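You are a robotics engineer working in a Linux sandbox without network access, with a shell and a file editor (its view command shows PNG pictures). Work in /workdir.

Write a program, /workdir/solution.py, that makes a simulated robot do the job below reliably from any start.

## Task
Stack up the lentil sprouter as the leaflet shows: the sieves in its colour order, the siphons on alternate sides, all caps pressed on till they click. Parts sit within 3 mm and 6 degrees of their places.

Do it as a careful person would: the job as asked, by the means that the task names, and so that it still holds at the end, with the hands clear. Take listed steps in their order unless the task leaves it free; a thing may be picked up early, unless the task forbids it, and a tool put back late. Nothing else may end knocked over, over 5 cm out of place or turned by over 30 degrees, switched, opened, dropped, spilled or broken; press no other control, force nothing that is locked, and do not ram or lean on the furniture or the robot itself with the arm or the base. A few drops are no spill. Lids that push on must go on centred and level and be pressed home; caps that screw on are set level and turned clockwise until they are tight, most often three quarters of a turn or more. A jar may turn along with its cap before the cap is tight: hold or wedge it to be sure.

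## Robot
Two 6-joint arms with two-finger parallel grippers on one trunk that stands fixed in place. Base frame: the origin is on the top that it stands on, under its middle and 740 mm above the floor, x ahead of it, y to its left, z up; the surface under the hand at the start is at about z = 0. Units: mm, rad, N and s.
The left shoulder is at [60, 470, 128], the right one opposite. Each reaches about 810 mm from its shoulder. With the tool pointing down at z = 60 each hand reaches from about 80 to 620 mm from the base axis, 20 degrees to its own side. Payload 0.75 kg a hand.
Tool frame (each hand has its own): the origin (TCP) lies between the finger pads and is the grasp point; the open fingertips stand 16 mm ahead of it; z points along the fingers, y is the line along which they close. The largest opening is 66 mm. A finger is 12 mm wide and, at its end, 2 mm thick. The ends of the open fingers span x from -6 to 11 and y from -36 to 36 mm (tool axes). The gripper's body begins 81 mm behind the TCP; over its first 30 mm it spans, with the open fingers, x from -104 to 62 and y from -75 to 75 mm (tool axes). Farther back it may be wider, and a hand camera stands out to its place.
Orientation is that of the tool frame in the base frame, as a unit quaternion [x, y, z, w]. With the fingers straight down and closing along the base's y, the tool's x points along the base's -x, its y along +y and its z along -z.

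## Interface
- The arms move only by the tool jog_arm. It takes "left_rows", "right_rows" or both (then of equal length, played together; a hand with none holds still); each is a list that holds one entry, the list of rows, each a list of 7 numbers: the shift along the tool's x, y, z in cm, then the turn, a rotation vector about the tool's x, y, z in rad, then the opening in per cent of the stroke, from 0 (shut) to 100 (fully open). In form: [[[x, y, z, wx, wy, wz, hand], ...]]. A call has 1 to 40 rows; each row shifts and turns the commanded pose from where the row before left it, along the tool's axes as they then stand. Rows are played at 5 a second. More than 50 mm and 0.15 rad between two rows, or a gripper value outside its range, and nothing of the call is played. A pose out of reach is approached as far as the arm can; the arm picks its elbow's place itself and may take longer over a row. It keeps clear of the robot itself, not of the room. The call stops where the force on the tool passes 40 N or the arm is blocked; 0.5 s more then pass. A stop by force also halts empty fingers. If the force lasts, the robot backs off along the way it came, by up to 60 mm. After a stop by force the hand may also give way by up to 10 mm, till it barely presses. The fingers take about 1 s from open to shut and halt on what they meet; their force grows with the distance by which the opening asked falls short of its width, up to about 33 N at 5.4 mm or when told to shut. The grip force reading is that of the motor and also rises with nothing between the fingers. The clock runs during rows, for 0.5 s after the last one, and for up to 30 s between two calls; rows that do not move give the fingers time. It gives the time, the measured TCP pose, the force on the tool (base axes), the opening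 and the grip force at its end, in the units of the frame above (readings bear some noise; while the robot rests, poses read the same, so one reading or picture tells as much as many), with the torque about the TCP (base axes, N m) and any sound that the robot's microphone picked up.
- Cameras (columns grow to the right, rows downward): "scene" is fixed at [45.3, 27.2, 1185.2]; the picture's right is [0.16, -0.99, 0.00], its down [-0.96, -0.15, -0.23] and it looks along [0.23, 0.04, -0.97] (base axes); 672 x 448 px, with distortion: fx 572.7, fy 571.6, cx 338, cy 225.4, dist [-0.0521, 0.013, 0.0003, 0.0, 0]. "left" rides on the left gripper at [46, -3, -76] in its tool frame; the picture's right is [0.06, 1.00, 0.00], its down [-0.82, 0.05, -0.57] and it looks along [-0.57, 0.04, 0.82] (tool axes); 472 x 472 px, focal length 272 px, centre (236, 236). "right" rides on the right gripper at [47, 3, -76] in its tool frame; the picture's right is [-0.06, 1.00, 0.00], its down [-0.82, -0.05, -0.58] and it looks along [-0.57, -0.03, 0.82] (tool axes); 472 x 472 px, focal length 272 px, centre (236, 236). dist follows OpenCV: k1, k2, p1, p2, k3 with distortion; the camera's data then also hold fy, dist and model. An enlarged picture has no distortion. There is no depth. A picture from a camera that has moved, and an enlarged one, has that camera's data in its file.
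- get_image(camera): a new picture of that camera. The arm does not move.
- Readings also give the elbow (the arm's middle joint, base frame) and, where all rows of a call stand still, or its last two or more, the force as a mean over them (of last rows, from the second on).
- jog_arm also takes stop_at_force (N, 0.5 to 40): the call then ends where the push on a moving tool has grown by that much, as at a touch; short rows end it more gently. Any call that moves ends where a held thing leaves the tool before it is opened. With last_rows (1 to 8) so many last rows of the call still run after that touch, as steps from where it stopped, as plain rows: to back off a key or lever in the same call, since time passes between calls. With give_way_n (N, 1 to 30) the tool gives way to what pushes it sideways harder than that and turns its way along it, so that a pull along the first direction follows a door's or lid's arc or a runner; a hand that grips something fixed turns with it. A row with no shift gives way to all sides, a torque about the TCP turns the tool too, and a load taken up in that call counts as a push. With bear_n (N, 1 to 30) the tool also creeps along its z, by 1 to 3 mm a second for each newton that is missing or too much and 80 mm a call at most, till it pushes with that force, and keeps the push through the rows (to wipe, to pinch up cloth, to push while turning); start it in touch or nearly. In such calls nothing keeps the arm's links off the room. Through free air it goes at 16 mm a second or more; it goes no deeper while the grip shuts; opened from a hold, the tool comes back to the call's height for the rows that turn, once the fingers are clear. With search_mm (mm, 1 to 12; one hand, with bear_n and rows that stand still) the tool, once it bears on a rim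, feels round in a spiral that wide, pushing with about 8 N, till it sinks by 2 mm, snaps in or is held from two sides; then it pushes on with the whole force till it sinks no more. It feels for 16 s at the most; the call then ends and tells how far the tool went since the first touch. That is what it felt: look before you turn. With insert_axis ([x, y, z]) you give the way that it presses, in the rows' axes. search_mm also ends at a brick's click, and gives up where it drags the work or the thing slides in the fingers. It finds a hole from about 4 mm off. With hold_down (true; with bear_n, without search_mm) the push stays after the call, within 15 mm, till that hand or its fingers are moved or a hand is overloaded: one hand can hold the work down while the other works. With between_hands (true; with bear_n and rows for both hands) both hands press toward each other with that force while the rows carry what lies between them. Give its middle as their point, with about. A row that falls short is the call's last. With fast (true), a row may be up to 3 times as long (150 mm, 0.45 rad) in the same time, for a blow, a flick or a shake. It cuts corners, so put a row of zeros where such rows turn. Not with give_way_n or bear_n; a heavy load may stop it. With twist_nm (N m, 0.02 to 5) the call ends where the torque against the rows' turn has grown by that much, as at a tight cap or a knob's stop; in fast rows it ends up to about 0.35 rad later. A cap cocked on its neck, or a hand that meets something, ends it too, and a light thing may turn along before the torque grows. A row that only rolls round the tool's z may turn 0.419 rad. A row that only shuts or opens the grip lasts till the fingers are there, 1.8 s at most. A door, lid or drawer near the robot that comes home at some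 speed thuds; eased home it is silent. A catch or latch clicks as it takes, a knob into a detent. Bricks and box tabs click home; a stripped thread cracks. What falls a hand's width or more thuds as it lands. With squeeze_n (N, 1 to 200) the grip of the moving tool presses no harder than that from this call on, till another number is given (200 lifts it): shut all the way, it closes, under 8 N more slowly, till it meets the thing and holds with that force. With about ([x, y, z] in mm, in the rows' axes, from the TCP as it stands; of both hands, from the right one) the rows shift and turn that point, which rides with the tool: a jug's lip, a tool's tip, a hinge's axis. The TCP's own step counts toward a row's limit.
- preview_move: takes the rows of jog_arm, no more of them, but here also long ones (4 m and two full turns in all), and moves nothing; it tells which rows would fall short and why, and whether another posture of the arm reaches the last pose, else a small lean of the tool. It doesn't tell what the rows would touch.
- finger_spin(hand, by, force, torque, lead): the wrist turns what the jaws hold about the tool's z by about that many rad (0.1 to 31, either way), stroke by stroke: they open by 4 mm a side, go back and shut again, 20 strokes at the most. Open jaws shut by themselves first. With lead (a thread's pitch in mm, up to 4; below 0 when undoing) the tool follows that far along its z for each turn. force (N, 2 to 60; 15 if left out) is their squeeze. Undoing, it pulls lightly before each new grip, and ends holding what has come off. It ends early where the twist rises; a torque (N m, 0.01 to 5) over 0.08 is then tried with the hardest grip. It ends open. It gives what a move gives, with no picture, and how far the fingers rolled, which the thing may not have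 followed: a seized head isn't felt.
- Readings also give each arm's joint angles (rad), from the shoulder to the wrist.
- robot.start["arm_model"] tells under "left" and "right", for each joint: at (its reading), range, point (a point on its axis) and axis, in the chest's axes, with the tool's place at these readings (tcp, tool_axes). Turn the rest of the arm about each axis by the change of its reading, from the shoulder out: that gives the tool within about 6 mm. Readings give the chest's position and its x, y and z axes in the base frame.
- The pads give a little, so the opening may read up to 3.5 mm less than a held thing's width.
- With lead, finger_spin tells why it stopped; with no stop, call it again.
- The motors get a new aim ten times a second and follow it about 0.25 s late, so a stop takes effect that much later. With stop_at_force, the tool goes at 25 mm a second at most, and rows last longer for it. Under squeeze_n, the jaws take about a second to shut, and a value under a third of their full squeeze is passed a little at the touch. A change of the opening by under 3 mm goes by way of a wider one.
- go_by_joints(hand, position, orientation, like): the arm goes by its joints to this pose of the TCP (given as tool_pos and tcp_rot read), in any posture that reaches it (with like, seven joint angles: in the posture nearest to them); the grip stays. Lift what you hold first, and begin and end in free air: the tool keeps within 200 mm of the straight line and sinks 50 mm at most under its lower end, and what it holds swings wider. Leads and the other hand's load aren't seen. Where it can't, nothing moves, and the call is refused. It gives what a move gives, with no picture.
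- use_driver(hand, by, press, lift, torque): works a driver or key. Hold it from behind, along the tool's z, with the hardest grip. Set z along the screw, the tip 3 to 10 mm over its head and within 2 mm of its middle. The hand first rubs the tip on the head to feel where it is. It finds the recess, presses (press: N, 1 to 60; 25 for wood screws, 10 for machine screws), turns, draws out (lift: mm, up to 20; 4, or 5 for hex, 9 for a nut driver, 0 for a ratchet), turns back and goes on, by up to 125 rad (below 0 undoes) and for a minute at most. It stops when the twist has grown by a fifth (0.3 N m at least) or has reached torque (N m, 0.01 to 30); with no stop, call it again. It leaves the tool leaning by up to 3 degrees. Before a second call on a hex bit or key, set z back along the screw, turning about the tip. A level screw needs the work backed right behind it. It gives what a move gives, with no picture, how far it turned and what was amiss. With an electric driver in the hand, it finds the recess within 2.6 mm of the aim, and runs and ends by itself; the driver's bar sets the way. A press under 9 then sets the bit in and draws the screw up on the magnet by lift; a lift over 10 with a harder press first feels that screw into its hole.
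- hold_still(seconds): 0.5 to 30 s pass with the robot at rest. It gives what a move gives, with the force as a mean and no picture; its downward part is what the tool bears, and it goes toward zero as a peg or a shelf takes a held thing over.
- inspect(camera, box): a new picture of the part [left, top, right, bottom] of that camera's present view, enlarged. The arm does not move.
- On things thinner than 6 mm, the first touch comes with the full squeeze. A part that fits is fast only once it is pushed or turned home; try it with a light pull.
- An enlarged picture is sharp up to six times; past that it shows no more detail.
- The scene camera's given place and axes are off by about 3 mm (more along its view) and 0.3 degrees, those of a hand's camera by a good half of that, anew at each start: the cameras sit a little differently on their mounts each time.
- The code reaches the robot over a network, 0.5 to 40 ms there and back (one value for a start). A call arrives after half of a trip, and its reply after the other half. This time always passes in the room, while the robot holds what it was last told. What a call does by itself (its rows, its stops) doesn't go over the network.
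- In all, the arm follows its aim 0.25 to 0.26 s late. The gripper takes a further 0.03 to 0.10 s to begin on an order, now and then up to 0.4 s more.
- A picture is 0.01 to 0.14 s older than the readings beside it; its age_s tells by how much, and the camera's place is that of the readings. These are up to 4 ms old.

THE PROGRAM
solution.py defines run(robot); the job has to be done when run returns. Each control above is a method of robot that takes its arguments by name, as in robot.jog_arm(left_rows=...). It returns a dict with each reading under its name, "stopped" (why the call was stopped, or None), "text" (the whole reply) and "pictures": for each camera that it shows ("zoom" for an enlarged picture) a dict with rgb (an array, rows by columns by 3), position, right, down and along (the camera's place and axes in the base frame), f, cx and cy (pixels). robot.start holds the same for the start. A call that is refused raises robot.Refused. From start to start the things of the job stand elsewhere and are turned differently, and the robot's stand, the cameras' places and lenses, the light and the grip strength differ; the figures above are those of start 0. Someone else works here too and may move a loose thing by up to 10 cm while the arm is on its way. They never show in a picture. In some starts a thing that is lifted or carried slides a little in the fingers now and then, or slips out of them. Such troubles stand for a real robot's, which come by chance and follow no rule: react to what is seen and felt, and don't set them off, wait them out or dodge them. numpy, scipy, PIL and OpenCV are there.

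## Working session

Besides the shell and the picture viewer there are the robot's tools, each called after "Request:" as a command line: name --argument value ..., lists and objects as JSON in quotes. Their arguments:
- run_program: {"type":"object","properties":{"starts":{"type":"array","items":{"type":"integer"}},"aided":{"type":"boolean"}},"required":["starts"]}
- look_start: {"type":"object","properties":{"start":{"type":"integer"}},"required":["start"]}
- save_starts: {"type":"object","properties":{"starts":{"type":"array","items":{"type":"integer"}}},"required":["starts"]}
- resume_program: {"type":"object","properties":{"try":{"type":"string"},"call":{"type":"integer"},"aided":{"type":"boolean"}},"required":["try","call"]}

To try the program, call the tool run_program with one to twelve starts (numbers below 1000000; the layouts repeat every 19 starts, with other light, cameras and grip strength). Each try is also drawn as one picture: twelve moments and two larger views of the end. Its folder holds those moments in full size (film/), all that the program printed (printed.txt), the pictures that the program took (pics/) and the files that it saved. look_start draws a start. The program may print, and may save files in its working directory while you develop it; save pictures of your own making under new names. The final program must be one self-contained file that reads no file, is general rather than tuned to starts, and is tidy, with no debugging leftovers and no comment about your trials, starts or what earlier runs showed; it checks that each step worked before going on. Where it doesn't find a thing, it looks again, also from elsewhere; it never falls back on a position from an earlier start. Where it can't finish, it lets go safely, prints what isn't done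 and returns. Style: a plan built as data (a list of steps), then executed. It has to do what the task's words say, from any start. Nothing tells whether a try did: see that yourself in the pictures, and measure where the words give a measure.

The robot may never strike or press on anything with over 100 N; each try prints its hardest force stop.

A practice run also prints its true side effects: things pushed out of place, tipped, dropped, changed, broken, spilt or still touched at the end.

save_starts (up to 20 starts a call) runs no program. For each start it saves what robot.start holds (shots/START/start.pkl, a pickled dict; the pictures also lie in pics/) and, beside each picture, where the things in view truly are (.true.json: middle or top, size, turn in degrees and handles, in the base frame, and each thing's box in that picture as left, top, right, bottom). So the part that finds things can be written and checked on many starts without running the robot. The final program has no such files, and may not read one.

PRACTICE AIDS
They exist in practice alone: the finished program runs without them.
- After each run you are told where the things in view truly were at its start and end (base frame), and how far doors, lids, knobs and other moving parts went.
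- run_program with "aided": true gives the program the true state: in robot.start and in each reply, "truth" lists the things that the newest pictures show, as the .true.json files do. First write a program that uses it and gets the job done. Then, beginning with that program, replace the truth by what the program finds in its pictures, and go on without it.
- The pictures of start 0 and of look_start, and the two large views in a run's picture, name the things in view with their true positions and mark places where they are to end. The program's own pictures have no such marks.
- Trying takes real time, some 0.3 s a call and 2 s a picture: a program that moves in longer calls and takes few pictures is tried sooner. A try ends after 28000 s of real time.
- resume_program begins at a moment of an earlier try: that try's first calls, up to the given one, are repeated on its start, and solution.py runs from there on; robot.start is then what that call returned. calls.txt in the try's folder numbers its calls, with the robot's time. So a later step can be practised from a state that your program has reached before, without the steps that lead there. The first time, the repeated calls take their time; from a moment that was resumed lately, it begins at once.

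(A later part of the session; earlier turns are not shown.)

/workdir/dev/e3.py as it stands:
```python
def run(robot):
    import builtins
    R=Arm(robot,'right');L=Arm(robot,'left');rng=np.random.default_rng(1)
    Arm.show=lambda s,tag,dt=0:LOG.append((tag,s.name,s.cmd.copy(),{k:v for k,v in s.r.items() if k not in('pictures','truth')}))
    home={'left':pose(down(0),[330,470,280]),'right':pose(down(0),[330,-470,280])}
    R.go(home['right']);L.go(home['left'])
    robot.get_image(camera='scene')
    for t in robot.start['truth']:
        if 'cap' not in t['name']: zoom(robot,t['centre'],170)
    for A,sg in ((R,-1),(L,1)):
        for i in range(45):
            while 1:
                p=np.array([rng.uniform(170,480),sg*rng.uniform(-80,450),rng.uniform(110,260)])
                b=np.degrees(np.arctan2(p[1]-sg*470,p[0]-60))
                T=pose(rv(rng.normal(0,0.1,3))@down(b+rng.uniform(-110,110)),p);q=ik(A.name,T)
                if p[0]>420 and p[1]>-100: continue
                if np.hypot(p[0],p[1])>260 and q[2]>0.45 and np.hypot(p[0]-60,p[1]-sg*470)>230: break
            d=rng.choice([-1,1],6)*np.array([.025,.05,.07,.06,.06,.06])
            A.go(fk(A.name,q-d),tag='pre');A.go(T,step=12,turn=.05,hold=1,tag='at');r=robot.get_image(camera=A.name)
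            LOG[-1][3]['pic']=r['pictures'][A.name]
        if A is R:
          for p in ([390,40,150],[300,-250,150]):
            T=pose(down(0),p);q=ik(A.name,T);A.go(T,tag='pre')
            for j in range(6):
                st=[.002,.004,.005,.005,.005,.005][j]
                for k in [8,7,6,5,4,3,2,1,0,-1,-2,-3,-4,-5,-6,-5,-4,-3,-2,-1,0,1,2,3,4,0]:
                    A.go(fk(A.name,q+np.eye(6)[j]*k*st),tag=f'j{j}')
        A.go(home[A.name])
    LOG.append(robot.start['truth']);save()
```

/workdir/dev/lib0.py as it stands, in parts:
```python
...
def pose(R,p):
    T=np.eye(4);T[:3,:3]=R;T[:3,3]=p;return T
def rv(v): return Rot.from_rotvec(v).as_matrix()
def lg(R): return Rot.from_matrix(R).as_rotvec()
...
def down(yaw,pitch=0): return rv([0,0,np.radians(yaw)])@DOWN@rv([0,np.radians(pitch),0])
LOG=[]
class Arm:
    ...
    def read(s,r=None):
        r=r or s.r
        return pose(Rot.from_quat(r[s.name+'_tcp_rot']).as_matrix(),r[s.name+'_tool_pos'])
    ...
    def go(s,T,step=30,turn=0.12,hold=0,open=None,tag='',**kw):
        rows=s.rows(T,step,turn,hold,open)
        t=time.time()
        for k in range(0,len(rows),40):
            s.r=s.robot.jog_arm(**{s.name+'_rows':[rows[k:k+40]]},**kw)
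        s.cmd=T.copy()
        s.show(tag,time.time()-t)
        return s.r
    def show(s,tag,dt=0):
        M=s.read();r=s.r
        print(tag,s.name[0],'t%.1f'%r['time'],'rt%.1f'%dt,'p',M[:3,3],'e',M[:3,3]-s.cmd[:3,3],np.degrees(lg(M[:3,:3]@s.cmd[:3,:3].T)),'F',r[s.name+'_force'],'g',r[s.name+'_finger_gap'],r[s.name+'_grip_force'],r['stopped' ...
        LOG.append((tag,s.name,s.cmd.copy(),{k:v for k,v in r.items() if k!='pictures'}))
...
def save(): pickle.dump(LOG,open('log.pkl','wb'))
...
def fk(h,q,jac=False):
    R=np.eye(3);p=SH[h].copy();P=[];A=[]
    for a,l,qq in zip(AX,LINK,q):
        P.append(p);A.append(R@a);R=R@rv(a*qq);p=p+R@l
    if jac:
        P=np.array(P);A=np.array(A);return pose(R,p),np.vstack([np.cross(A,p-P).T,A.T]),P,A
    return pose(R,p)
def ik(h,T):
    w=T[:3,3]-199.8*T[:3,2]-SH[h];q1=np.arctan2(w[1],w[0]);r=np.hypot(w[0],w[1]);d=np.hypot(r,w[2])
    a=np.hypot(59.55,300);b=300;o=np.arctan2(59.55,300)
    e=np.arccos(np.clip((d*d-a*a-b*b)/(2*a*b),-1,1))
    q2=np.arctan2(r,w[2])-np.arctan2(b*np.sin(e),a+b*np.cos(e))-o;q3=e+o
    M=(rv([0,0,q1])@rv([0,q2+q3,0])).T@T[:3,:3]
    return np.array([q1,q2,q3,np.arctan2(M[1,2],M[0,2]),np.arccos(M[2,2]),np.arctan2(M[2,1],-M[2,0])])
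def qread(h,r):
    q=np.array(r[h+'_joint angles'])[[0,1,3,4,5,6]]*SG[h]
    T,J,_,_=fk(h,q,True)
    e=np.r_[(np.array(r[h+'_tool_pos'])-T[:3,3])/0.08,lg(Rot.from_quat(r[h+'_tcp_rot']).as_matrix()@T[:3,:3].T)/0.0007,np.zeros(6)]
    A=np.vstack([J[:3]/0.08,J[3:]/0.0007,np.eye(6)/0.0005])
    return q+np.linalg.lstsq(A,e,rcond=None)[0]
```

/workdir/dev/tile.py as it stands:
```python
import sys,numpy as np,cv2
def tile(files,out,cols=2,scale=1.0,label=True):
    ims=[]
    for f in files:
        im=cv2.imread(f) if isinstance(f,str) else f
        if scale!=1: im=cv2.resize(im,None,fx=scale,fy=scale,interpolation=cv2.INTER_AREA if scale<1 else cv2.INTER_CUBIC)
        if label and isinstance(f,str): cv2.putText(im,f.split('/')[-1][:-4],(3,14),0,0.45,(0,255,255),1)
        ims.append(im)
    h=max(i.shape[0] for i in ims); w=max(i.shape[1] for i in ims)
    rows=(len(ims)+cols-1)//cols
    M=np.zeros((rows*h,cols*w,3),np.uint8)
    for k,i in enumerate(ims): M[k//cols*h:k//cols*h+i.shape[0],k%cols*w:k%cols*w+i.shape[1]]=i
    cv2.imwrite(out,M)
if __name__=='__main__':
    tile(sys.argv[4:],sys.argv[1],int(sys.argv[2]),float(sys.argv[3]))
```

Request:
run_program --starts '[10,3]' --aided true

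```text
start 10: the program ran to its end; ended at 644 s after 602 calls; force stops 0; side effects: none; picture: runs/007_start10/film.png
truly, at the start (base frame, mm): drip pan middle [393.0, 70.0, 20.0], turned -90.0 degrees; sprouting tray middle [124.0, -102.0, 20.0], turned -51.0 degrees; green seed sieve middle [138.0, 208.0, 9.0], turned -104.0 degrees; sprouting tray middle [233.0, -304.0, 20.0], turned 41.0 degrees; orange seed sieve middle [302.0, 214.0, 9.0], turned -100.0 degrees; sprouting tray middle [395.0, -150.0, 20.0], turned -86.0 degrees; blue seed sieve middle [417.0, 447.0, 9.0], turned -135.0 degrees; sprouting tray middle [411.0, -408.0, 20.0], turned -154.0 degrees; yellow seed sieve middle [468.0, 267.0, 9.0], turned -75.0 degrees; sprouting tray middle [600.0, -153.0, 20.0], turned -47.0 degrees; purple seed sieve middle [211.0, 408.0, 9.0], turned -8.0 degrees; sprouter lid middle [560.0, -268.0, 15.0], turned 142.0 degrees; watering funnel middle [243.0, -13.0, 21.0], turned -104.0 degrees; siphon cap middle [361.0, 282.0, 9.0], turned 61.0 degrees; siphon cap middle [308.0, -35.0, 9.0], turned -99.0 degrees; siphon cap middle [200.0, 33.0, 9.0], turned -146.0 degrees
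truly, at the end (base frame, mm): drip pan middle [393.0, 70.0, 20.0], turned -90.0 degrees; sprouting tray middle [124.0, -102.0, 20.0], turned -51.0 degrees; green seed sieve middle [138.0, 208.0, 9.0], turned -104.0 degrees; sprouting tray middle [233.0, -304.0, 20.0], turned 41.0 degrees; orange seed sieve middle [302.0, 214.0, 9.0], turned -100.0 degrees; sprouting tray middle [395.0, -150.0, 20.0], turned -86.0 degrees; blue seed sieve middle [417.0, 447.0, 9.0], turned -135.0 degrees; sprouting tray middle [411.0, -408.0, 20.0], turned -154.0 degrees; yellow seed sieve middle [468.0, 267.0, 9.0], turned -75.0 degrees; sprouting tray middle [600.0, -153.0, 20.0], turned -47.0 degrees; purple seed sieve middle [211.0, 408.0, 9.0], turned -8.0 degrees; sprouter lid middle [560.0, -268.0, 15.0], turned 142.0 degrees; watering funnel middle [243.0, -13.0, 21.0], turned -104.0 degrees; siphon cap middle [361.0, 282.0, 9.0], turned 61.0 degrees; siphon cap middle [308.0, -35.0, 9.0], turned -99.0 degrees; siphon cap middle [200.0, 33.0, 9.0], turned -146.0 degrees

start 3: the program ran to its end; ended at 633 s after 602 calls; force stops 0; side effects: none; picture: runs/007_start3/film.png
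truly, at the start (base frame, mm): drip pan middle [393.0, 70.0, 20.0], turned -90.0 degrees; sprouting tray middle [268.0, -121.0, 20.0], turned -82.0 degrees; green seed sieve middle [455.0, 306.0, 9.0], turned -97.0 degrees; sprouting tray middle [212.0, -312.0, 20.0], turned -7.0 degrees; orange seed sieve middle [324.0, 192.0, 9.0], turned -117.0 degrees; sprouting tray middle [412.0, -105.0, 20.0], turned -82.0 degrees; blue seed sieve middle [395.0, 474.0, 9.0], turned -143.0 degrees; sprouting tray middle [427.0, -283.0, 20.0], turned -71.0 degrees; yellow seed sieve middle [341.0, 353.0, 9.0], turned 43.0 degrees; sprouting tray middle [542.0, -106.0, 20.0], turned -87.0 degrees; purple seed sieve middle [174.0, 221.0, 9.0], turned 126.0 degrees; sprouter lid middle [545.0, -233.0, 15.0], turned -81.0 degrees; watering funnel middle [238.0, 19.0, 21.0], turned -121.0 degrees; siphon cap middle [226.0, 292.0, 9.0], turned -67.0 degrees; siphon cap middle [363.0, 593.0, 9.0], turned -101.0 degrees; siphon cap middle [244.0, 512.0, 9.0], turned 53.0 degrees
truly, at the end (base frame, mm): drip pan middle [393.0, 70.0, 20.0], turned -90.0 degrees; sprouting tray middle [268.0, -121.0, 20.0], turned -82.0 degrees; green seed sieve middle [455.0, 306.0, 9.0], turned -97.0 degrees; sprouting tray middle [212.0, -312.0, 20.0], turned -7.0 degrees; orange seed sieve middle [324.0, 192.0, 9.0], turned -117.0 degrees; sprouting tray middle [412.0, -105.0, 20.0], turned -82.0 degrees; blue seed sieve middle [395.0, 474.0, 9.0], turned -143.0 degrees; sprouting tray middle [427.0, -283.0, 20.0], turned -71.0 degrees; yellow seed sieve middle [341.0, 353.0, 9.0], turned 43.0 degrees; sprouting tray middle [542.0, -106.0, 20.0], turned -87.0 degrees; purple seed sieve middle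 [174.0, 221.0, 9.0], turned 126.0 degrees; sprouter lid middle [545.0, -233.0, 15.0], turned -81.0 degrees; watering funnel middle [238.0, 19.0, 21.0], turned -121.0 degrees; siphon cap middle [226.0, 292.0, 9.0], turned -67.0 degrees; siphon cap middle [244.0, 512.0, 9.0], turned 53.0 degrees; siphon cap middle [271.0, 481.0, 9.0], turned -160.0 degrees
```

```bash
cd /workdir; ls runs; python3 -c "import matplotlib; print(matplotlib.__version__)"; python3 -c "import cv2,scipy,numpy,sys; print(cv2.__version__,scipy.__version__,numpy.__version__,sys.version)"; df -h /workdir | tail -1
```

```text
001_start0
003_start10
004_start10
005_start13
006_start13
007_start10
007_start3
4.12.0 1.16.1 2.3.5 3.13.15 (main, Aug  5 2026, 12:25:43) [GCC 15.3.0]
/dev/vda        252G  1.6G   80G   2% /Traceback (most recent call last):
  File "<string>", line 1, in <module>
    import matplotlib; print(matplotlib.__version__)
    ^^^^^^^^^^^^^^^^^
ModuleNotFoundError: No module named 'matplotlib'
```

```bash
cd /workdir; cat > dev/plot.py <<'E'
import numpy as np,cv2
COL=[(200,0,0),(0,0,220),(0,150,0),(0,150,200),(200,0,200),(0,0,0),(120,120,120)]
def plot(series,title='',w=330,h=240,line=False):
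    im=np.full((h,w,3),255,np.uint8)
    X=np.concatenate([np.ravel(s[0]) for s in series]);Y=np.concatenate([np.ravel(s[1]) for s in series])
    x0,x1,y0,y1=X.min(),X.max()+1e-9,Y.min(),Y.max()+1e-9
    f=lambda x,y:(int(40+(x-x0)/(x1-x0)*(w-50)),int(h-20-(y-y0)/(y1-y0)*(h-40)))
    if y0<0<y1: cv2.line(im,f(x0,0),f(x1,0),(200,200,200))
    if x0<0<x1: cv2.line(im,f(0,y0),f(0,y1),(200,200,200))
    for s,c in zip(series,COL*9):
        P=[f(x,y) for x,y in zip(s[0],s[1])]
        for i,p in enumerate(P):
            cv2.circle(im,p,2,c,-1)
            if line and i: cv2.line(im,P[i-1],p,c)
    for t,p in ((title,(60,12)),('%.3g'%y1,(0,25)),('%.3g'%y0,(0,h-20)),('%.3g'%x0,(35,h-4)),('%.3g'%x1,(w-45,h-4))): cv2.putText(im,t,p,0,0.4,(0,0,0))
    return im
E
cat > dev/kin2.py <<'E'
import sys;sys.path.insert(0,'dev')
from lib0 import *
from plot import plot
from tile import tile
ims=[];S=[[] for j in range(6)]
for run in ('007_start10','007_start3'):
  Lg=pickle.load(open(f'runs/{run}/log.pkl','rb'))[:-1]
  for h in ('left','right'):
    D=[]
    for i,(tag,n,cmd,r) in enumerate(Lg):
        if tag=='at' and n==h:
            qc=ik(h,cmd);q=qread(h,r);T,J,P,A=fk(h,q,True)
            tau=J.T@np.r_[np.array(r[h+'_force'])/1000,r[h+'_ft_torque']]
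            D.append((q-qc,tau,np.sign(qc-ik(h,Lg[i-1][2])),q,[np.cross(A[j],P[5]-P[j])[2] for j in range(6)]))
    E,TAU,SGN,Q,G=[np.array(a) for a in zip(*D)]
    for j in range(6):
        S[j].append((TAU[:,j],E[:,j]*1000,G[:,j]))
        A=np.c_[np.ones(len(E)),SGN[:,j],G[:,j]/100,SGN[:,j]*abs(G[:,j])/100];c=np.linalg.lstsq(A,E[:,j]*1000,rcond=1e-6)[0]
        print(run,h,j,c,'res %.2f'%np.std(A@c-E[:,j]*1000))
for j in range(6): ims.append(plot([(a,b) for a,b,c in S[j]],f'j{j} e vs tau'))
for j in (1,2,4): ims.append(plot([(c,b) for a,b,c in S[j]],f'j{j} e vs G'))
for j in range(6):
    D=np.array([(ik(n,cmd)[j],qread(n,r)[j]) for tag,n,cmd,r in Lg if tag==f'j{j}'])*1000
    ims.append(plot([(d[:,0]-d[-1,0],d[:,1]-d[-1,0]) for d in (D[:26],D[26:])],f'j{j} stair',line=True))
tile(ims,'view/a.png',3)
E
python3 dev/kin2.py
```

```text
007_start10 left 0 [-55.07  24.03   0.     0.  ] res 183.31
007_start10 left 1 [-503.42  150.15 -142.64  -37.59] res 245.30
007_start10 left 2 [ -85.62 1238.59   17.19 -428.06] res 402.45
007_start10 left 3 [-25.57   9.38 825.94 -27.54] res 101.20
007_start10 left 4 [ 17.09  28.95 156.7  -73.43] res 133.26
007_start10 left 5 [574.91 167.81   0.     0.  ] res 1576.99
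007_start10 right 0 [-75.05 -23.47   0.     0.  ] res 231.12
007_start10 right 1 [-316.76   13.52 -117.85    1.28] res 270.02
007_start10 right 2 [-3203.45 -1087.89 -1054.11   385.9 ] res 325.11
007_start10 right 3 [ 38.68   7.86 715.89 -71.22] res 93.05
007_start10 right 4 [  78.34   48.59  955.52 -360.09] res 168.39
007_start10 right 5 [113.24 170.27   0.     0.  ] res 1514.07
007_start3 left 0 [-55.56  24.92   0.     0.  ] res 184.03
007_start3 left 1 [-498.09  142.8  -142.52  -35.47] res 244.98
007_start3 left 2 [-366.96 1119.95  -73.77 -392.98] res 404.21
007_start3 left 3 [-25.66   8.88 820.15 -28.22] res 101.18
007_start3 left 4 [  20.48   29.91   60.67 -101.23] res 132.00
007_start3 left 5 [573.61 168.25   0.     0.  ] res 1577.59
007_start3 right 0 [-95.45 -13.37   0.     0.  ] res 225.66
007_start3 right 1 [-322.16   29.5  -121.39   -2.28] res 258.30
007_start3 right 2 [-2899.82 -1396.83  -944.45   494.95] res 321.08
007_start3 right 3 [ 32.01   8.06 682.7  -86.31] res 92.16
007_start3 right 4 [  75.03   49.79  959.91 -358.89] res 164.78
007_start3 right 5 [196.94 177.86   0.     0.  ] res 1478.95
```

View /workdir/view/a.png

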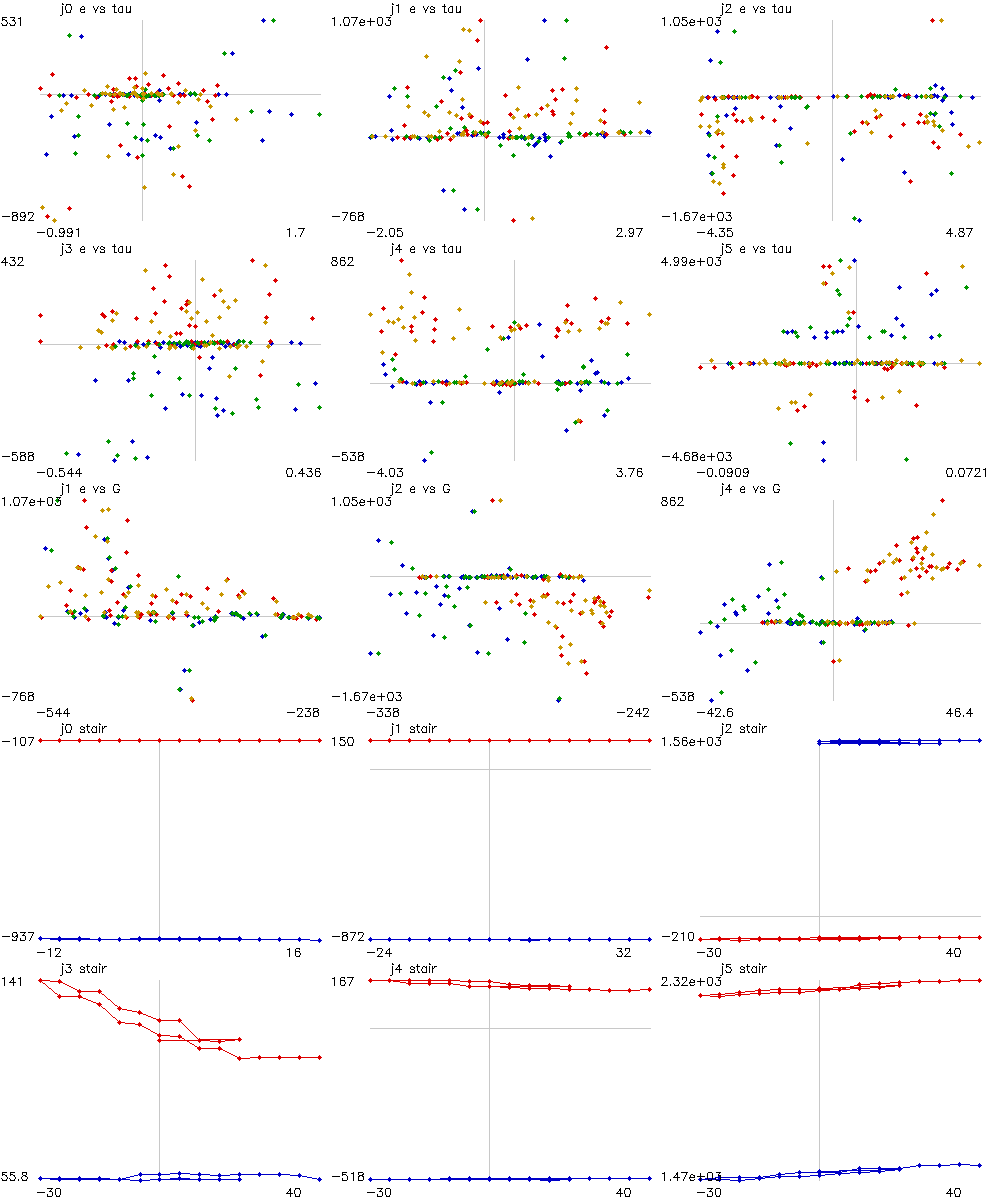

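```bash
cd /workdir; cat > dev/kin3.py <<'E'
import sys;sys.path.insert(0,'dev')
from lib0 import *
Lg=pickle.load(open(f'runs/007_start10/log.pkl','rb'))[:-1]
base=set(Lg[0][3].keys())|{'left_mean force','right_mean force'}
for h in ('right','left'):
  c=0
  for i,(tag,n,cmd,r) in enumerate(Lg):
    if n!=h: continue
    ex={k:v for k,v in r.items() if k not in base and k!='pic' and 'allow' not in k}
    if ex or np.abs(qread(n,r)-ik(n,cmd)).max()>0.1:
        print(i,tag,n,ik(n,Lg[i-1][2]),ik(n,cmd),qread(n,r),ex,r['stopped']);c+=1
        if c>2:break
E
python3 dev/kin3.py
```

```text
38 pre right [ 0.39  0.3   1.23 -0.17  1.72  1.51] [ 1.03  0.12  1.72  0.1   1.38 -1.32] [ 0.63  0.21  1.5  -0.02  1.67  3.06] {'right hand out of reach, approached as far as the arm can': 'row 12 (row 12: joint 6 at its end (1 is at the shoulder); short by 15.0 mm and 0.122 rad)'} None
39 at right [ 1.03  0.12  1.72  0.1   1.38 -1.32] [ 1.06  0.07  1.65  0.04  1.44 -1.26] [0.61 0.19 1.4  0.05 1.75 3.06] {} None
40 pre right [ 1.06  0.07  1.65  0.04  1.44 -1.26] [0.77 0.55 1.09 0.   1.53 1.73] [0.91 0.59 0.9  0.1  1.78 0.37] {} None
461 pre left [-0.96  0.07  1.48 -0.05  1.66  1.44] [-0.45  0.23  1.27 -0.12  1.81 -1.99] [-0.66  0.08  1.45 -0.11  1.68  3.05] {'left hand out of reach, approached as far as the arm can': 'row 12 (row 12: joint 6 at its end (1 is at the shoulder); short by 8.0 mm and 0.105 rad)'} None
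462 at left [-0.45  0.23  1.27 -0.12  1.81 -1.99] [-0.47  0.18  1.34 -0.06  1.75 -1.93] [-0.69  0.09  1.44 -0.07  1.7   3.06] {} None
463 pre left [-0.47  0.18  1.34 -0.06  1.75 -1.93] [-0.47 -0.32  2.13 -0.2   1.1  -0.56] [-0.69  0.09  1.44 -0.07  1.7   3.06] {'left hand out of reach, approached as far as the arm can': 'row 1 (row 1: joint 6 at its end (1 is at the shoulder); short by 9.0 mm and 0.122 rad)'} None
```

```bash
cd /workdir; python3 - <<'E'
s=open('dev/e3.py').read()
s=s.replace("A.go(fk(A.name,q-d),tag='pre')","via(A,fk(A.name,q-d))").replace("A.go(T,tag='pre')","via(A,T)").replace("A.go(home[A.name])","via(A,home[A.name])")
s='''def via(A,T):
    a,b=ik(A.name,A.cmd),ik(A.name,T);M=fk(A.name,(a+b)/2);M[2,3]=max(M[2,3],130)
    if abs(a[5]-b[5])+abs(a[0]-b[0])>2: A.go(M,tag='mid')
    A.go(T,tag='pre')
'''+s
s=s.replace("    LOG.append(robot.start","""    for p in ([300,-300,200],[302,-300,200],[350,-300,150]):
        T=pose(down(20),p);R.r=robot.go_by_joints(hand='right',position=p,orientation=list(Rot.from_matrix(T[:3,:3]).as_quat()));R.cmd=T;R.show('gbj')
        R.go(T,tag='gbj0')
    LOG.append(robot.start""")
open('dev/e3.py','w').write(s)
E
cat dev/lib0.py dev/e3.py > solution.py; sed -i 's/007_start10/008_start10/; s/007_start3/008_start0/' dev/kin2.py dev/kin3.py; sed -i "s/for t in robot.start\['truth'\]:/for t in robot.start['truth'] or [dict(name='',centre=[x,y,0]) for x in (130,290,450,600) for y in (-400,-200,0,200,400)]:/; s/170)/200)/" solution.py
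```

```text
(no output)
```

Request:
run_program --starts '[10,0]' --aided true

```text
start 10: the program ran to its end; ended at 704 s after 640 calls; force stops 0; side effects: none; picture: runs/008_start10/film.png
truly, at the start (base frame, mm): drip pan middle [393.0, 70.0, 20.0], turned -90.0 degrees; sprouting tray middle [124.0, -102.0, 20.0], turned -51.0 degrees; green seed sieve middle [138.0, 208.0, 9.0], turned -104.0 degrees; sprouting tray middle [233.0, -304.0, 20.0], turned 41.0 degrees; orange seed sieve middle [302.0, 214.0, 9.0], turned -100.0 degrees; sprouting tray middle [395.0, -150.0, 20.0], turned -86.0 degrees; blue seed sieve middle [417.0, 447.0, 9.0], turned -135.0 degrees; sprouting tray middle [411.0, -408.0, 20.0], turned -154.0 degrees; yellow seed sieve middle [468.0, 267.0, 9.0], turned -75.0 degrees; sprouting tray middle [600.0, -153.0, 20.0], turned -47.0 degrees; purple seed sieve middle [211.0, 408.0, 9.0], turned -8.0 degrees; sprouter lid middle [560.0, -268.0, 15.0], turned 142.0 degrees; watering funnel middle [243.0, -13.0, 21.0], turned -104.0 degrees; siphon cap middle [361.0, 282.0, 9.0], turned 61.0 degrees; siphon cap middle [308.0, -35.0, 9.0], turned -99.0 degrees; siphon cap middle [200.0, 33.0, 9.0], turned -146.0 degrees
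truly, at the end (base frame, mm): drip pan middle [393.0, 70.0, 20.0], turned -90.0 degrees; sprouting tray middle [124.0, -102.0, 20.0], turned -51.0 degrees; green seed sieve middle [138.0, 208.0, 9.0], turned -104.0 degrees; sprouting tray middle [233.0, -304.0, 20.0], turned 41.0 degrees; orange seed sieve middle [302.0, 214.0, 9.0], turned -100.0 degrees; sprouting tray middle [395.0, -150.0, 20.0], turned -86.0 degrees; blue seed sieve middle [417.0, 447.0, 9.0], turned -135.0 degrees; sprouting tray middle [411.0, -408.0, 20.0], turned -154.0 degrees; yellow seed sieve middle [468.0, 267.0, 9.0], turned -75.0 degrees; sprouting tray middle [600.0, -153.0, 20.0], turned -47.0 degrees; purple seed sieve middle [211.0, 408.0, 9.0], turned -8.0 degrees; sprouter lid middle [560.0, -268.0, 15.0], turned 142.0 degrees; watering funnel middle [243.0, -13.0, 21.0], turned -104.0 degrees; siphon cap middle [361.0, 282.0, 9.0], turned 61.0 degrees; siphon cap middle [308.0, -35.0, 9.0], turned -99.0 degrees; siphon cap middle [200.0, 33.0, 9.0], turned -146.0 degrees

start 0: the program ran to its end; ended at 723 s after 647 calls; force stops 0; side effects: none; picture: runs/008_start0/film.png
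truly, at the start (base frame, mm): 
truly, at the end (base frame, mm):
```

```bash
cd /workdir; python3 dev/kin3.py; python3 dev/kin2.py
```

```text
112 pre right [ 0.84 -0.46  2.18 -0.13  1.28  0.6 ] [1.   1.02 0.2  0.   1.92 1.  ] [ 0.98  0.94  0.31 -0.02  1.89  0.95] {'right hand out of reach, approached as far as the arm can': 'row 12 (row 12: the arm is stretched; short by 15.0 mm and 0.017 rad)'} None
113 j0 right [1.   1.02 0.2  0.   1.92 1.  ] [1.01 1.02 0.2  0.   1.92 1.  ] [ 1.    0.65  0.93 -0.02  1.57  0.96] {} None
114 j0 right [1.01 1.02 0.2  0.   1.92 1.  ] [1.01 1.02 0.2  0.   1.92 1.  ] [ 1.    0.64  0.95 -0.02  1.56  0.95] {} None
008_start10 left 0 [-2.58 -2.13  0.    0.  ] res 4.77
008_start10 left 1 [-17.7   -8.42  -6.68  -2.62] res 3.19
008_start10 left 2 [-66.56   1.11 -21.33  -3.2 ] res 8.14
008_start10 left 3 [  7.97  -1.97  -3.07 -13.61] res 5.84
008_start10 left 4 [ 5.38 -4.45  6.12 11.06] res 5.70
008_start10 left 5 [-3.54 -4.9   0.    0.  ] res 5.42
008_start10 right 0 [-6.87 -2.96  0.    0.  ] res 5.54
008_start10 right 1 [-18.75  -2.94  -4.42  -3.41] res 4.30
008_start10 right 2 [ -2.32 -29.35  -3.94   7.58] res 4.71
008_start10 right 3 [ 6.03 -4.46  5.91  9.98] res 7.43
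008_start10 right 4 [-6.3  -5.77 -4.72 10.66] res 3.70
008_start10 right 5 [-3.47 -1.76  0.    0.  ] res 7.20
008_start0 left 0 [-1.97 -1.96  0.    0.  ] res 3.51
008_start0 left 1 [-20.65  -2.98  -9.22  -3.99] res 4.42
008_start0 left 2 [-36.01  28.96  -9.67 -12.24] res 8.41
008_start0 left 3 [ 4.76 -2.82 -0.88 -1.12] res 3.43
008_start0 left 4 [ 7.78 -4.28  0.57 -6.88] res 5.61
008_start0 left 5 [-4.5 -4.2  0.   0. ] res 4.84
008_start0 right 0 [-6.45 -2.8   0.    0.  ] res 5.13
008_start0 right 1 [-24.85  -3.    -6.34  -3.54] res 5.36
008_start0 right 2 [-12.45  16.88  -7.04  -8.48] res 8.71
008_start0 right 3 [ 5.75 -4.37  9.39 10.64] res 6.74
008_start0 right 4 [-5.   -5.05 -0.93  3.36] res 5.74
008_start0 right 5 [-3.01 -1.65  0.    0.  ] res 6.69
```

View /workdir/view/a.png

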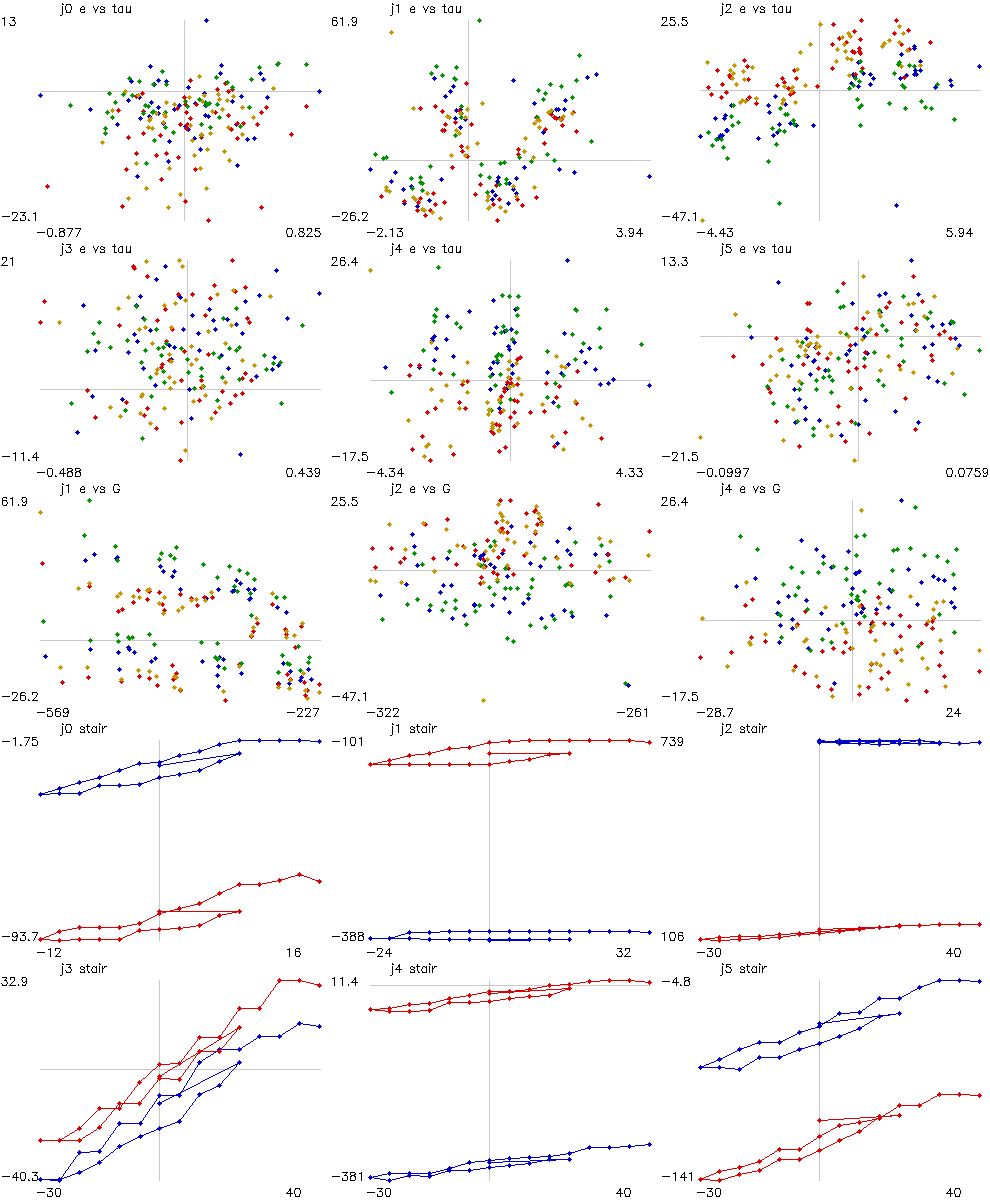

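```bash
cd /workdir; cat > dev/kin3.py <<'E'
import sys;sys.path.insert(0,'dev')
from lib0 import *
from plot import plot
from tile import tile
ims=[]
for run in ('008_start10',):
  Lg=pickle.load(open(f'runs/{run}/log.pkl','rb'))[:-1]
  for h in ('right','left'):
    D=[]
    for i,(tag,n,cmd,r) in enumerate(Lg):
        if tag=='at' and n==h:
            qc=ik(h,cmd);q=qread(h,r);D.append((q-qc,np.sign(qc-ik(h,Lg[i-1][2]))))
    E,S=[np.array(a) for a in zip(*D)];k=np.arange(len(E))
    for j in (0,3,5): ims.append(plot([(k[S[:,j]==s],1000*E[S[:,j]==s,j]) for s in (1,-1)],f'{h} {j}'))
  for tag,n,cmd,r in Lg[-6:]: print(tag,1000*(qread(n,r)-ik(n,cmd)),r['time'],[k for k in r if 'left' not in k and 'right_' not in k])
  for j in range(6):
    D=np.array([(ik(n,cmd)[j],qread(n,r)[j]) for tag,n,cmd,r in Lg if tag==f'j{j}'])*1000
    ims.append(plot([(d[:,0]-d[-1,0],d[:,1]-d[-1,1]) for d in (D[26:],)],f'j{j} stair',line=True))
tile(ims,'view/a.png',3)
E
python3 dev/kin3.py
```

```text
gbj [-7.66  1.39 -2.56  3.38  5.96 -5.06] 700.1 ['stopped', 'text', 'time', 'chest position', 'chest axes']
gbj0 [-6.42  1.41 -1.48  3.21  5.46 -5.3 ] 700.8 ['stopped', 'text', 'time', "right joints allow a turn about the tool's z of", 'chest position', 'chest axes']
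gbj [-1.48  1.82  3.77  3.2   6.24 -1.04] 701.5 ['stopped', 'text', 'time', 'chest position', 'chest axes']
gbj0 [-1.59  2.08  3.77  3.13  6.03 -1.08] 702.3 ['stopped', 'text', 'time', "right joints allow a turn about the tool's z of", 'chest position', 'chest axes']
gbj [ 2.61 -2.74  6.83  4.19  8.08  4.17] 703.1 ['stopped', 'text', 'time', 'chest position', 'chest axes']
gbj0 [0.87 0.73 6.39 3.73 5.85 2.3 ] 703.9 ['stopped', 'text', 'time', "right joints allow a turn about the tool's z of", 'chest position', 'chest axes']
```

View /workdir/view/a.png

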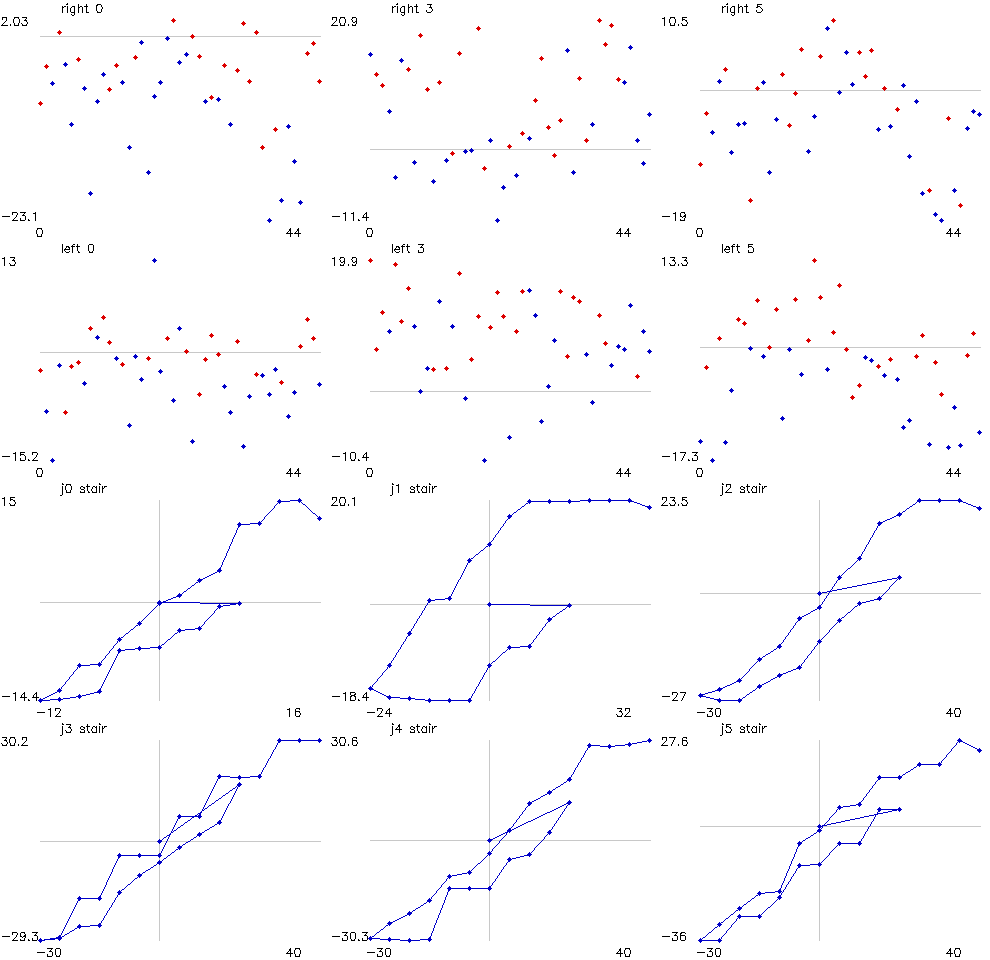

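```bash
cd /workdir; cat > dev/kin4.py <<'E'
import sys;sys.path.insert(0,'dev')
from lib0 import *
from scipy.optimize import least_squares
for run in ('008_start10','008_start0'):
  Lg=pickle.load(open(f'runs/{run}/log.pkl','rb'))[:-1]
  st=pickle.load(open(f'shots/{run.split("start")[1]}/start.pkl','rb'))
  for h in ('right','left'):
    D=[(cmd,qread(h,r),np.sign(ik(h,cmd)-ik(h,Lg[i-1][2]))) for i,(tag,n,cmd,r) in enumerate(Lg) if tag=='at' and n==h]
    Q=np.array([d[1] for d in D]);S=np.array([d[2] for d in D])
    G=np.array([[-np.cross(A[j],P[5]-P[j])[2]/100 for j in range(6)] for _,_,P,A in [fk(h,q,True) for q in Q]])
    def res(x,show=False):
        c=np.array(st[h+'_tool_pos']);O=pose(rv(x[:3]/1000),x[3:]+c-rv(x[:3]/1000)@c)
        E=1000*(Q-np.array([ik(h,O@d[0]) for d in D]));out=[]
        for j in range(6):
            A=np.c_[S[:,j]] if j in (0,5) else np.c_[S[:,j],G[:,j]] if j!=1 else np.c_[S[:,j],G[:,j],S[:,j]*G[:,j],np.ones(len(E))]
            c=np.linalg.lstsq(A,E[:,j],rcond=None)[0];out.append(E[:,j]-A@c)
            if show: print(j,c,out[-1].std().round(2))
        return np.concatenate(out)
    x=least_squares(res,np.zeros(6)).x;print(run,h,x);r=res(x,True);print(r[-45:].round(0))
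E
python3 dev/kin4.py
```

```text
008_start10 right [ 22.07 -14.51  -4.3   -0.19  -3.2   10.94]
0 [-2.41] 2.9
1 [-3.4   5.43 -3.27 -0.39] 3.4
2 [-6.79  1.81] 4.52
3 [-2.81  8.15] 2.23
4 [-4.89  2.56] 3.55
5 [-3.09] 4.28
[ 1. -3. -4.  5. -6. 12.  4. -4. -3. -0.  2. -6. -2.  0. -1. -3.  4.  0. -3.  3.  4.  6.  2.  8. -0.  7.  0.  7. -4. -6. -2.  6.  5. -3. -1. -4. -7. -3. -2.  2.  0. -6. -3. -0.  1.]
008_start10 left [ -6.69 -18.5    0.83  -0.42   0.57   8.48]
0 [-2.25] 3.63
1 [-10.46   4.01  -2.     3.88] 3.69
2 [-8.59  2.42] 5.57
3 [-2.56  8.65] 2.99
4 [-4.01  1.16] 4.78
5 [-4.69] 4.3
[ -4.  -3. -13.   5.  -1.   5.   5.   1.   6.   8.   1.   1.   2.   3.   1.   6.   2.   1.   4.   5.   5.  -0.   3.  -2.  -2.  -2.   9.   4.  -5.   2.  -2.   0.   1.  -1.  -2.  -1.  -2.  -4.  -8.
  -7.  -2.  -2.  -4.  -1.  -4.]
008_start0 right [ 23.16 -15.54  -4.55   1.71  -0.93  11.82]
0 [-2.28] 2.9
1 [-4.77  6.35 -3.06 -7.7 ] 4.11
2 [-6.72  3.93] 6.85
3 [-2.57  4.46] 2.31
4 [-5.49  1.57] 5.61
5 [-2.78] 3.82
[ 3. -6.  2. -4. -3. -1.  6. -0.  2.  3. -2. -2.  0. -1. -3. -5. -9.  5. -1.  4. -1.  5. -1.  2.  9.  1.  2.  4.  1.  1.  3. -1.  2. -2. -3. -3.  2. -9. -3.  6. -5. -7.  1. -1.  2.]
008_start0 left [-2.87 -9.91  2.59 -0.51 -0.19  4.83]
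0 [-2.06] 3.2
1 [-5.33  5.68 -3.27 -3.93] 3.37
2 [-7.99  1.83] 4.52
3 [-2.65  3.44] 2.11
4 [-5.5   5.57] 3.93
5 [-4.1] 4.21
[  0.  -2.  -1.  -1.  -5.  -3.   2.  -4.  -0.   6.  -1.   7.   0.   3.   4.   6.   4.   1.   4.  -0.   7.   3.   6.   8.   0.   2.   4.   0.  -5.  -1.   2.  -3.   7.   1.   2.  -2.  -6.  -7.  -7.
  -1.  -1.  -3. -10.  -4.   0.]
```

```bash
cd /workdir; cat >> dev/lib0.py <<'E'
def path(A,Ts,tag='',**kw):
    rows=[]
    for T in Ts:
        D=np.linalg.inv(A.cmd)@T;rows.append([float(v) for v in (*(D[:3,3]/10),*lg(D[:3,:3]),A.open)]);A.cmd=T.copy()
    A.r=A.robot.jog_arm(**{A.name+'_rows':[rows]},**kw);A.show(tag)
def gbj(A,T):
    A.r=A.robot.go_by_joints(hand=A.name,position=[float(v) for v in T[:3,3]],orientation=[float(v) for v in Rot.from_matrix(T[:3,:3]).as_quat()]);A.cmd=T.copy();A.show('gbj')
def quiet(): Arm.show=lambda s,tag,dt=0:LOG.append((tag,s.name,s.cmd.copy(),{k:v for k,v in s.r.items() if k not in('pictures','truth')}))
E
cat > dev/e4.py <<'E'
def run(robot):
    quiet();R=Arm(robot,'right');A=Arm(robot,'left');rng=np.random.default_rng(1);h='left'
    R.go(pose(down(0),[330,-470,280]))
    T0=pose(down(-50),[380,110,150]);gbj(A,T0);q0=ik(h,T0)
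    up=lambda z:pose(T0[:3,:3],T0[:3,3]+[0,0,z])
    def probe(tag,n=3):
        for i in range(n): path(A,[fk(h,q0+np.array([.02,-.06,-.05,.03,.04,.04])*k) for k in (.5,1,1,.75,.5,.3,.15,.05,0,0)],tag)
    probe('rep',10)
    for i in range(6): path(A,[T0]*3,'hold')
    for i in range(6): path(A,[up(z) for z in (20,30,24,18,12,8,4,2,0)],'updown')
    for i in range(2): path(A,[A.cmd@pose(rv([0,0,.0004*k]),[.04*k,0,0]) for k in range(1,41)],'tiny')
    probe('aftertiny')
    for i in range(3):
        A.go(pose(down(40),[330,400,200]));A.go(pose(down(40),T0[:3,3]));A.go(T0)
    probe('afterloop')
    gbj(A,T0);probe('aftergbj')
    W=np.array([.0035,.016,.009,.004,.006,.005])
    for name,seq in (('d8',[2.4,-2.1,1.8,-1.55,1.3,-1.1,.9,-.7,0]),('d16',[2,2,-1.8,-1.8,1.6,1.6,-1.4,-1.4,1.2,1.2,-1,-1,.8,.8,-.6,-.6,0]),('d20',[(-1)**k*(3-.13*k) for k in range(20)]+[0])):
        for i in range(10):
            T=pose(T0[:3,:3],T0[:3,3]+rng.normal(0,2,3));q=ik(h,T)
            path(A,[fk(h,q+W*k*np.array([1,1,-1,1,1,1])) for k in seq],name)
    for j in range(6):
        for k in range(14): path(A,[fk(h,q0+np.eye(6)[j]*(W[j]+.0015*k))],f'j{j}')
    save()
E
cat dev/lib0.py dev/e4.py > solution.py
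cat > dev/kin5.py <<'E'
import sys,glob;sys.path.insert(0,'dev')
from lib0 import *
Lg=pickle.load(open(sorted(glob.glob('runs/*'))[-1]+'/log.pkl','rb'))
np.set_printoptions(precision=1)
for t in ('rep','hold','updown','tiny','aftertiny','afterloop','aftergbj','d8','d16','d20'):
    E=np.array([np.r_[1000*(qread(n,r)-ik(n,cmd)),r[n+'_tool_pos']-cmd[:3,3]] for tag,n,cmd,r in Lg if tag==t])
    print(t,E.mean(0),E.std(0))
    if t in('rep','hold'): print(E)
for j in range(6): print(j,np.array([1000*(qread(n,r)-ik(n,cmd))[j] for tag,n,cmd,r in Lg if tag==f'j{j}']))
E
```

```text
(no output)
```

Request:
run_program --starts '[0]' --aided true

```text
start 0: the program ran to its end; ended at 293 s after 159 calls; force stops 0; side effects: none; picture: runs/009_start0/film.png
truly, at the start (base frame, mm): 
truly, at the end (base frame, mm):
```

```bash
cd /workdir; python3 dev/kin5.py
```

```text
rep [ 0.9  0.3  6.8  3.1 -3.   2.   0.2  1.4 -2.1] [1.  2.2 2.6 1.4 2.6 2.  0.3 0.6 1. ]
[[ 1.3  2.9  4.8  1.8  0.1 -0.5  0.   1.5 -2.8]
 [ 1.9  1.4  3.9  3.3 -0.2  5.8  0.7  1.6 -1.8]
 [ 1.3 -1.4  8.7  4.3 -0.5  4.2 -0.1  2.3 -1.9]
 [ 1.5  2.4  9.3  0.3 -6.8  1.8  0.1  1.1 -3.9]
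 [ 2.4  0.4  8.5  5.2 -3.5  4.   0.8  2.3 -2.7]
 [-0.6  1.8  2.6  2.9 -1.2  1.   0.   0.4 -1.7]
 [-0.8  0.3 10.5  3.1 -8.  -1.  -0.4  0.8 -3.3]
 [-0.1  1.5  5.1  4.8 -3.2  0.5  0.4  0.9 -2.2]
 [ 1.5 -4.2  8.9  3.3 -3.2  2.4  0.1  2.  -0.6]
 [ 0.6 -2.4  5.5  2.  -3.1  1.5  0.   1.  -0.5]]
hold [-0.4 -0.9  7.5  2.1 -3.9  1.1 -0.4  0.9 -1.8] [0.3 0.5 1.1 0.1 0.9 0.1 0.2 0.1 0.6]
[[ 0.1 -1.8  5.9  2.1 -2.8  1.3 -0.2  1.  -0.9]
 [-0.  -1.3  6.8  2.1 -3.7  1.2 -0.2  0.9 -1.4]
 [-0.2 -0.9  7.3  2.  -3.8  1.2 -0.4  0.9 -1.8]
 [-0.6 -0.5  7.2  2.2 -3.3  1.  -0.5  0.8 -1.9]
 [-0.7 -0.7  8.4  2.2 -4.1  1.  -0.6  0.8 -2.2]
 [-0.8 -0.2  9.2  2.1 -5.6  1.  -0.6  0.7 -2.7]]
updown [-2.   1.9  7.4  0.6 -1.5 -2.3 -1.5  0.4 -3.1] [0.4 1.1 2.8 0.9 1.9 0.7 0.3 0.3 1. ]
tiny [-2.4 15.  -3.5  1.6  1.6 -9.6 -0.2 -1.  -6.2] [0.5 3.7 4.9 0.4 2.8 0.4 0.2 0.7 0.3]
aftertiny [ -1.8  12.  -10.4   4.6   0.5  -4.1   1.7  -1.8  -2.7] [1.5 2.4 4.4 0.8 2.5 0.5 0.1 1.  0.4]
afterloop [ 1.   4.6 -5.   1.6  2.3 -0.7  1.1 -0.1 -0.7] [0.3 3.4 4.  1.3 3.1 1.7 0.1 0.4 0.5]
aftergbj [-0.2  0.1  4.6  5.9 -1.1  4.3  0.3  1.3 -1.4] [1.3 2.6 4.4 0.7 3.2 1.9 0.7 0.1 0.1]
d8 [  0.4  27.    8.3  -1.6  -1.1   1.   -0.9   0.9 -15.4] [1.3 2.7 4.1 2.1 2.2 1.3 0.7 0.6 1.6]
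d16 [  0.5  24.8   7.2  -1.3   0.9  -0.8  -1.    1.  -14.1] [2.  3.6 4.3 1.9 1.5 2.9 1.1 0.8 1.1]
d20 [ -0.8  25.5   3.5   0.1   3.4  -0.5  -1.    0.6 -13.3] [1.5 3.9 4.3 1.4 3.6 2.2 0.6 0.7 2. ]
0 [-4.2 -5.7 -4.  -3.2 -3.2 -4.1 -2.6 -3.2 -4.  -3.4 -3.4 -5.3 -6.5 -5.1]
1 [5.8 4.1 3.  1.8 1.  6.8 7.6 6.3 5.5 4.5 8.9 8.5 7.7 6.4]
2 [-4.9 -2.8  0.1 -1.3 -2.3 -3.8 -3.8 -1.8 -1.6 -3.  -4.5 -5.9 -7.9 -9.3]
3 [-0.7 -2.  -0.3 -1.  -2.3 -3.8  3.3  2.4  1.1 -0.4 -2.2 -3.1  0.5 -1. ]
4 [ 5.3  3.9  2.5  1.4  9.2  9.7  8.3  6.8  5.4  3.7  2.   0.5  0.5 18.2]
5 [-3.7 -5.3 -6.8 -2.8 -4.3 -5.8 -7.3 -4.  -5.5 -7.  -1.7 -3.1 -4.6 -6. ]
```

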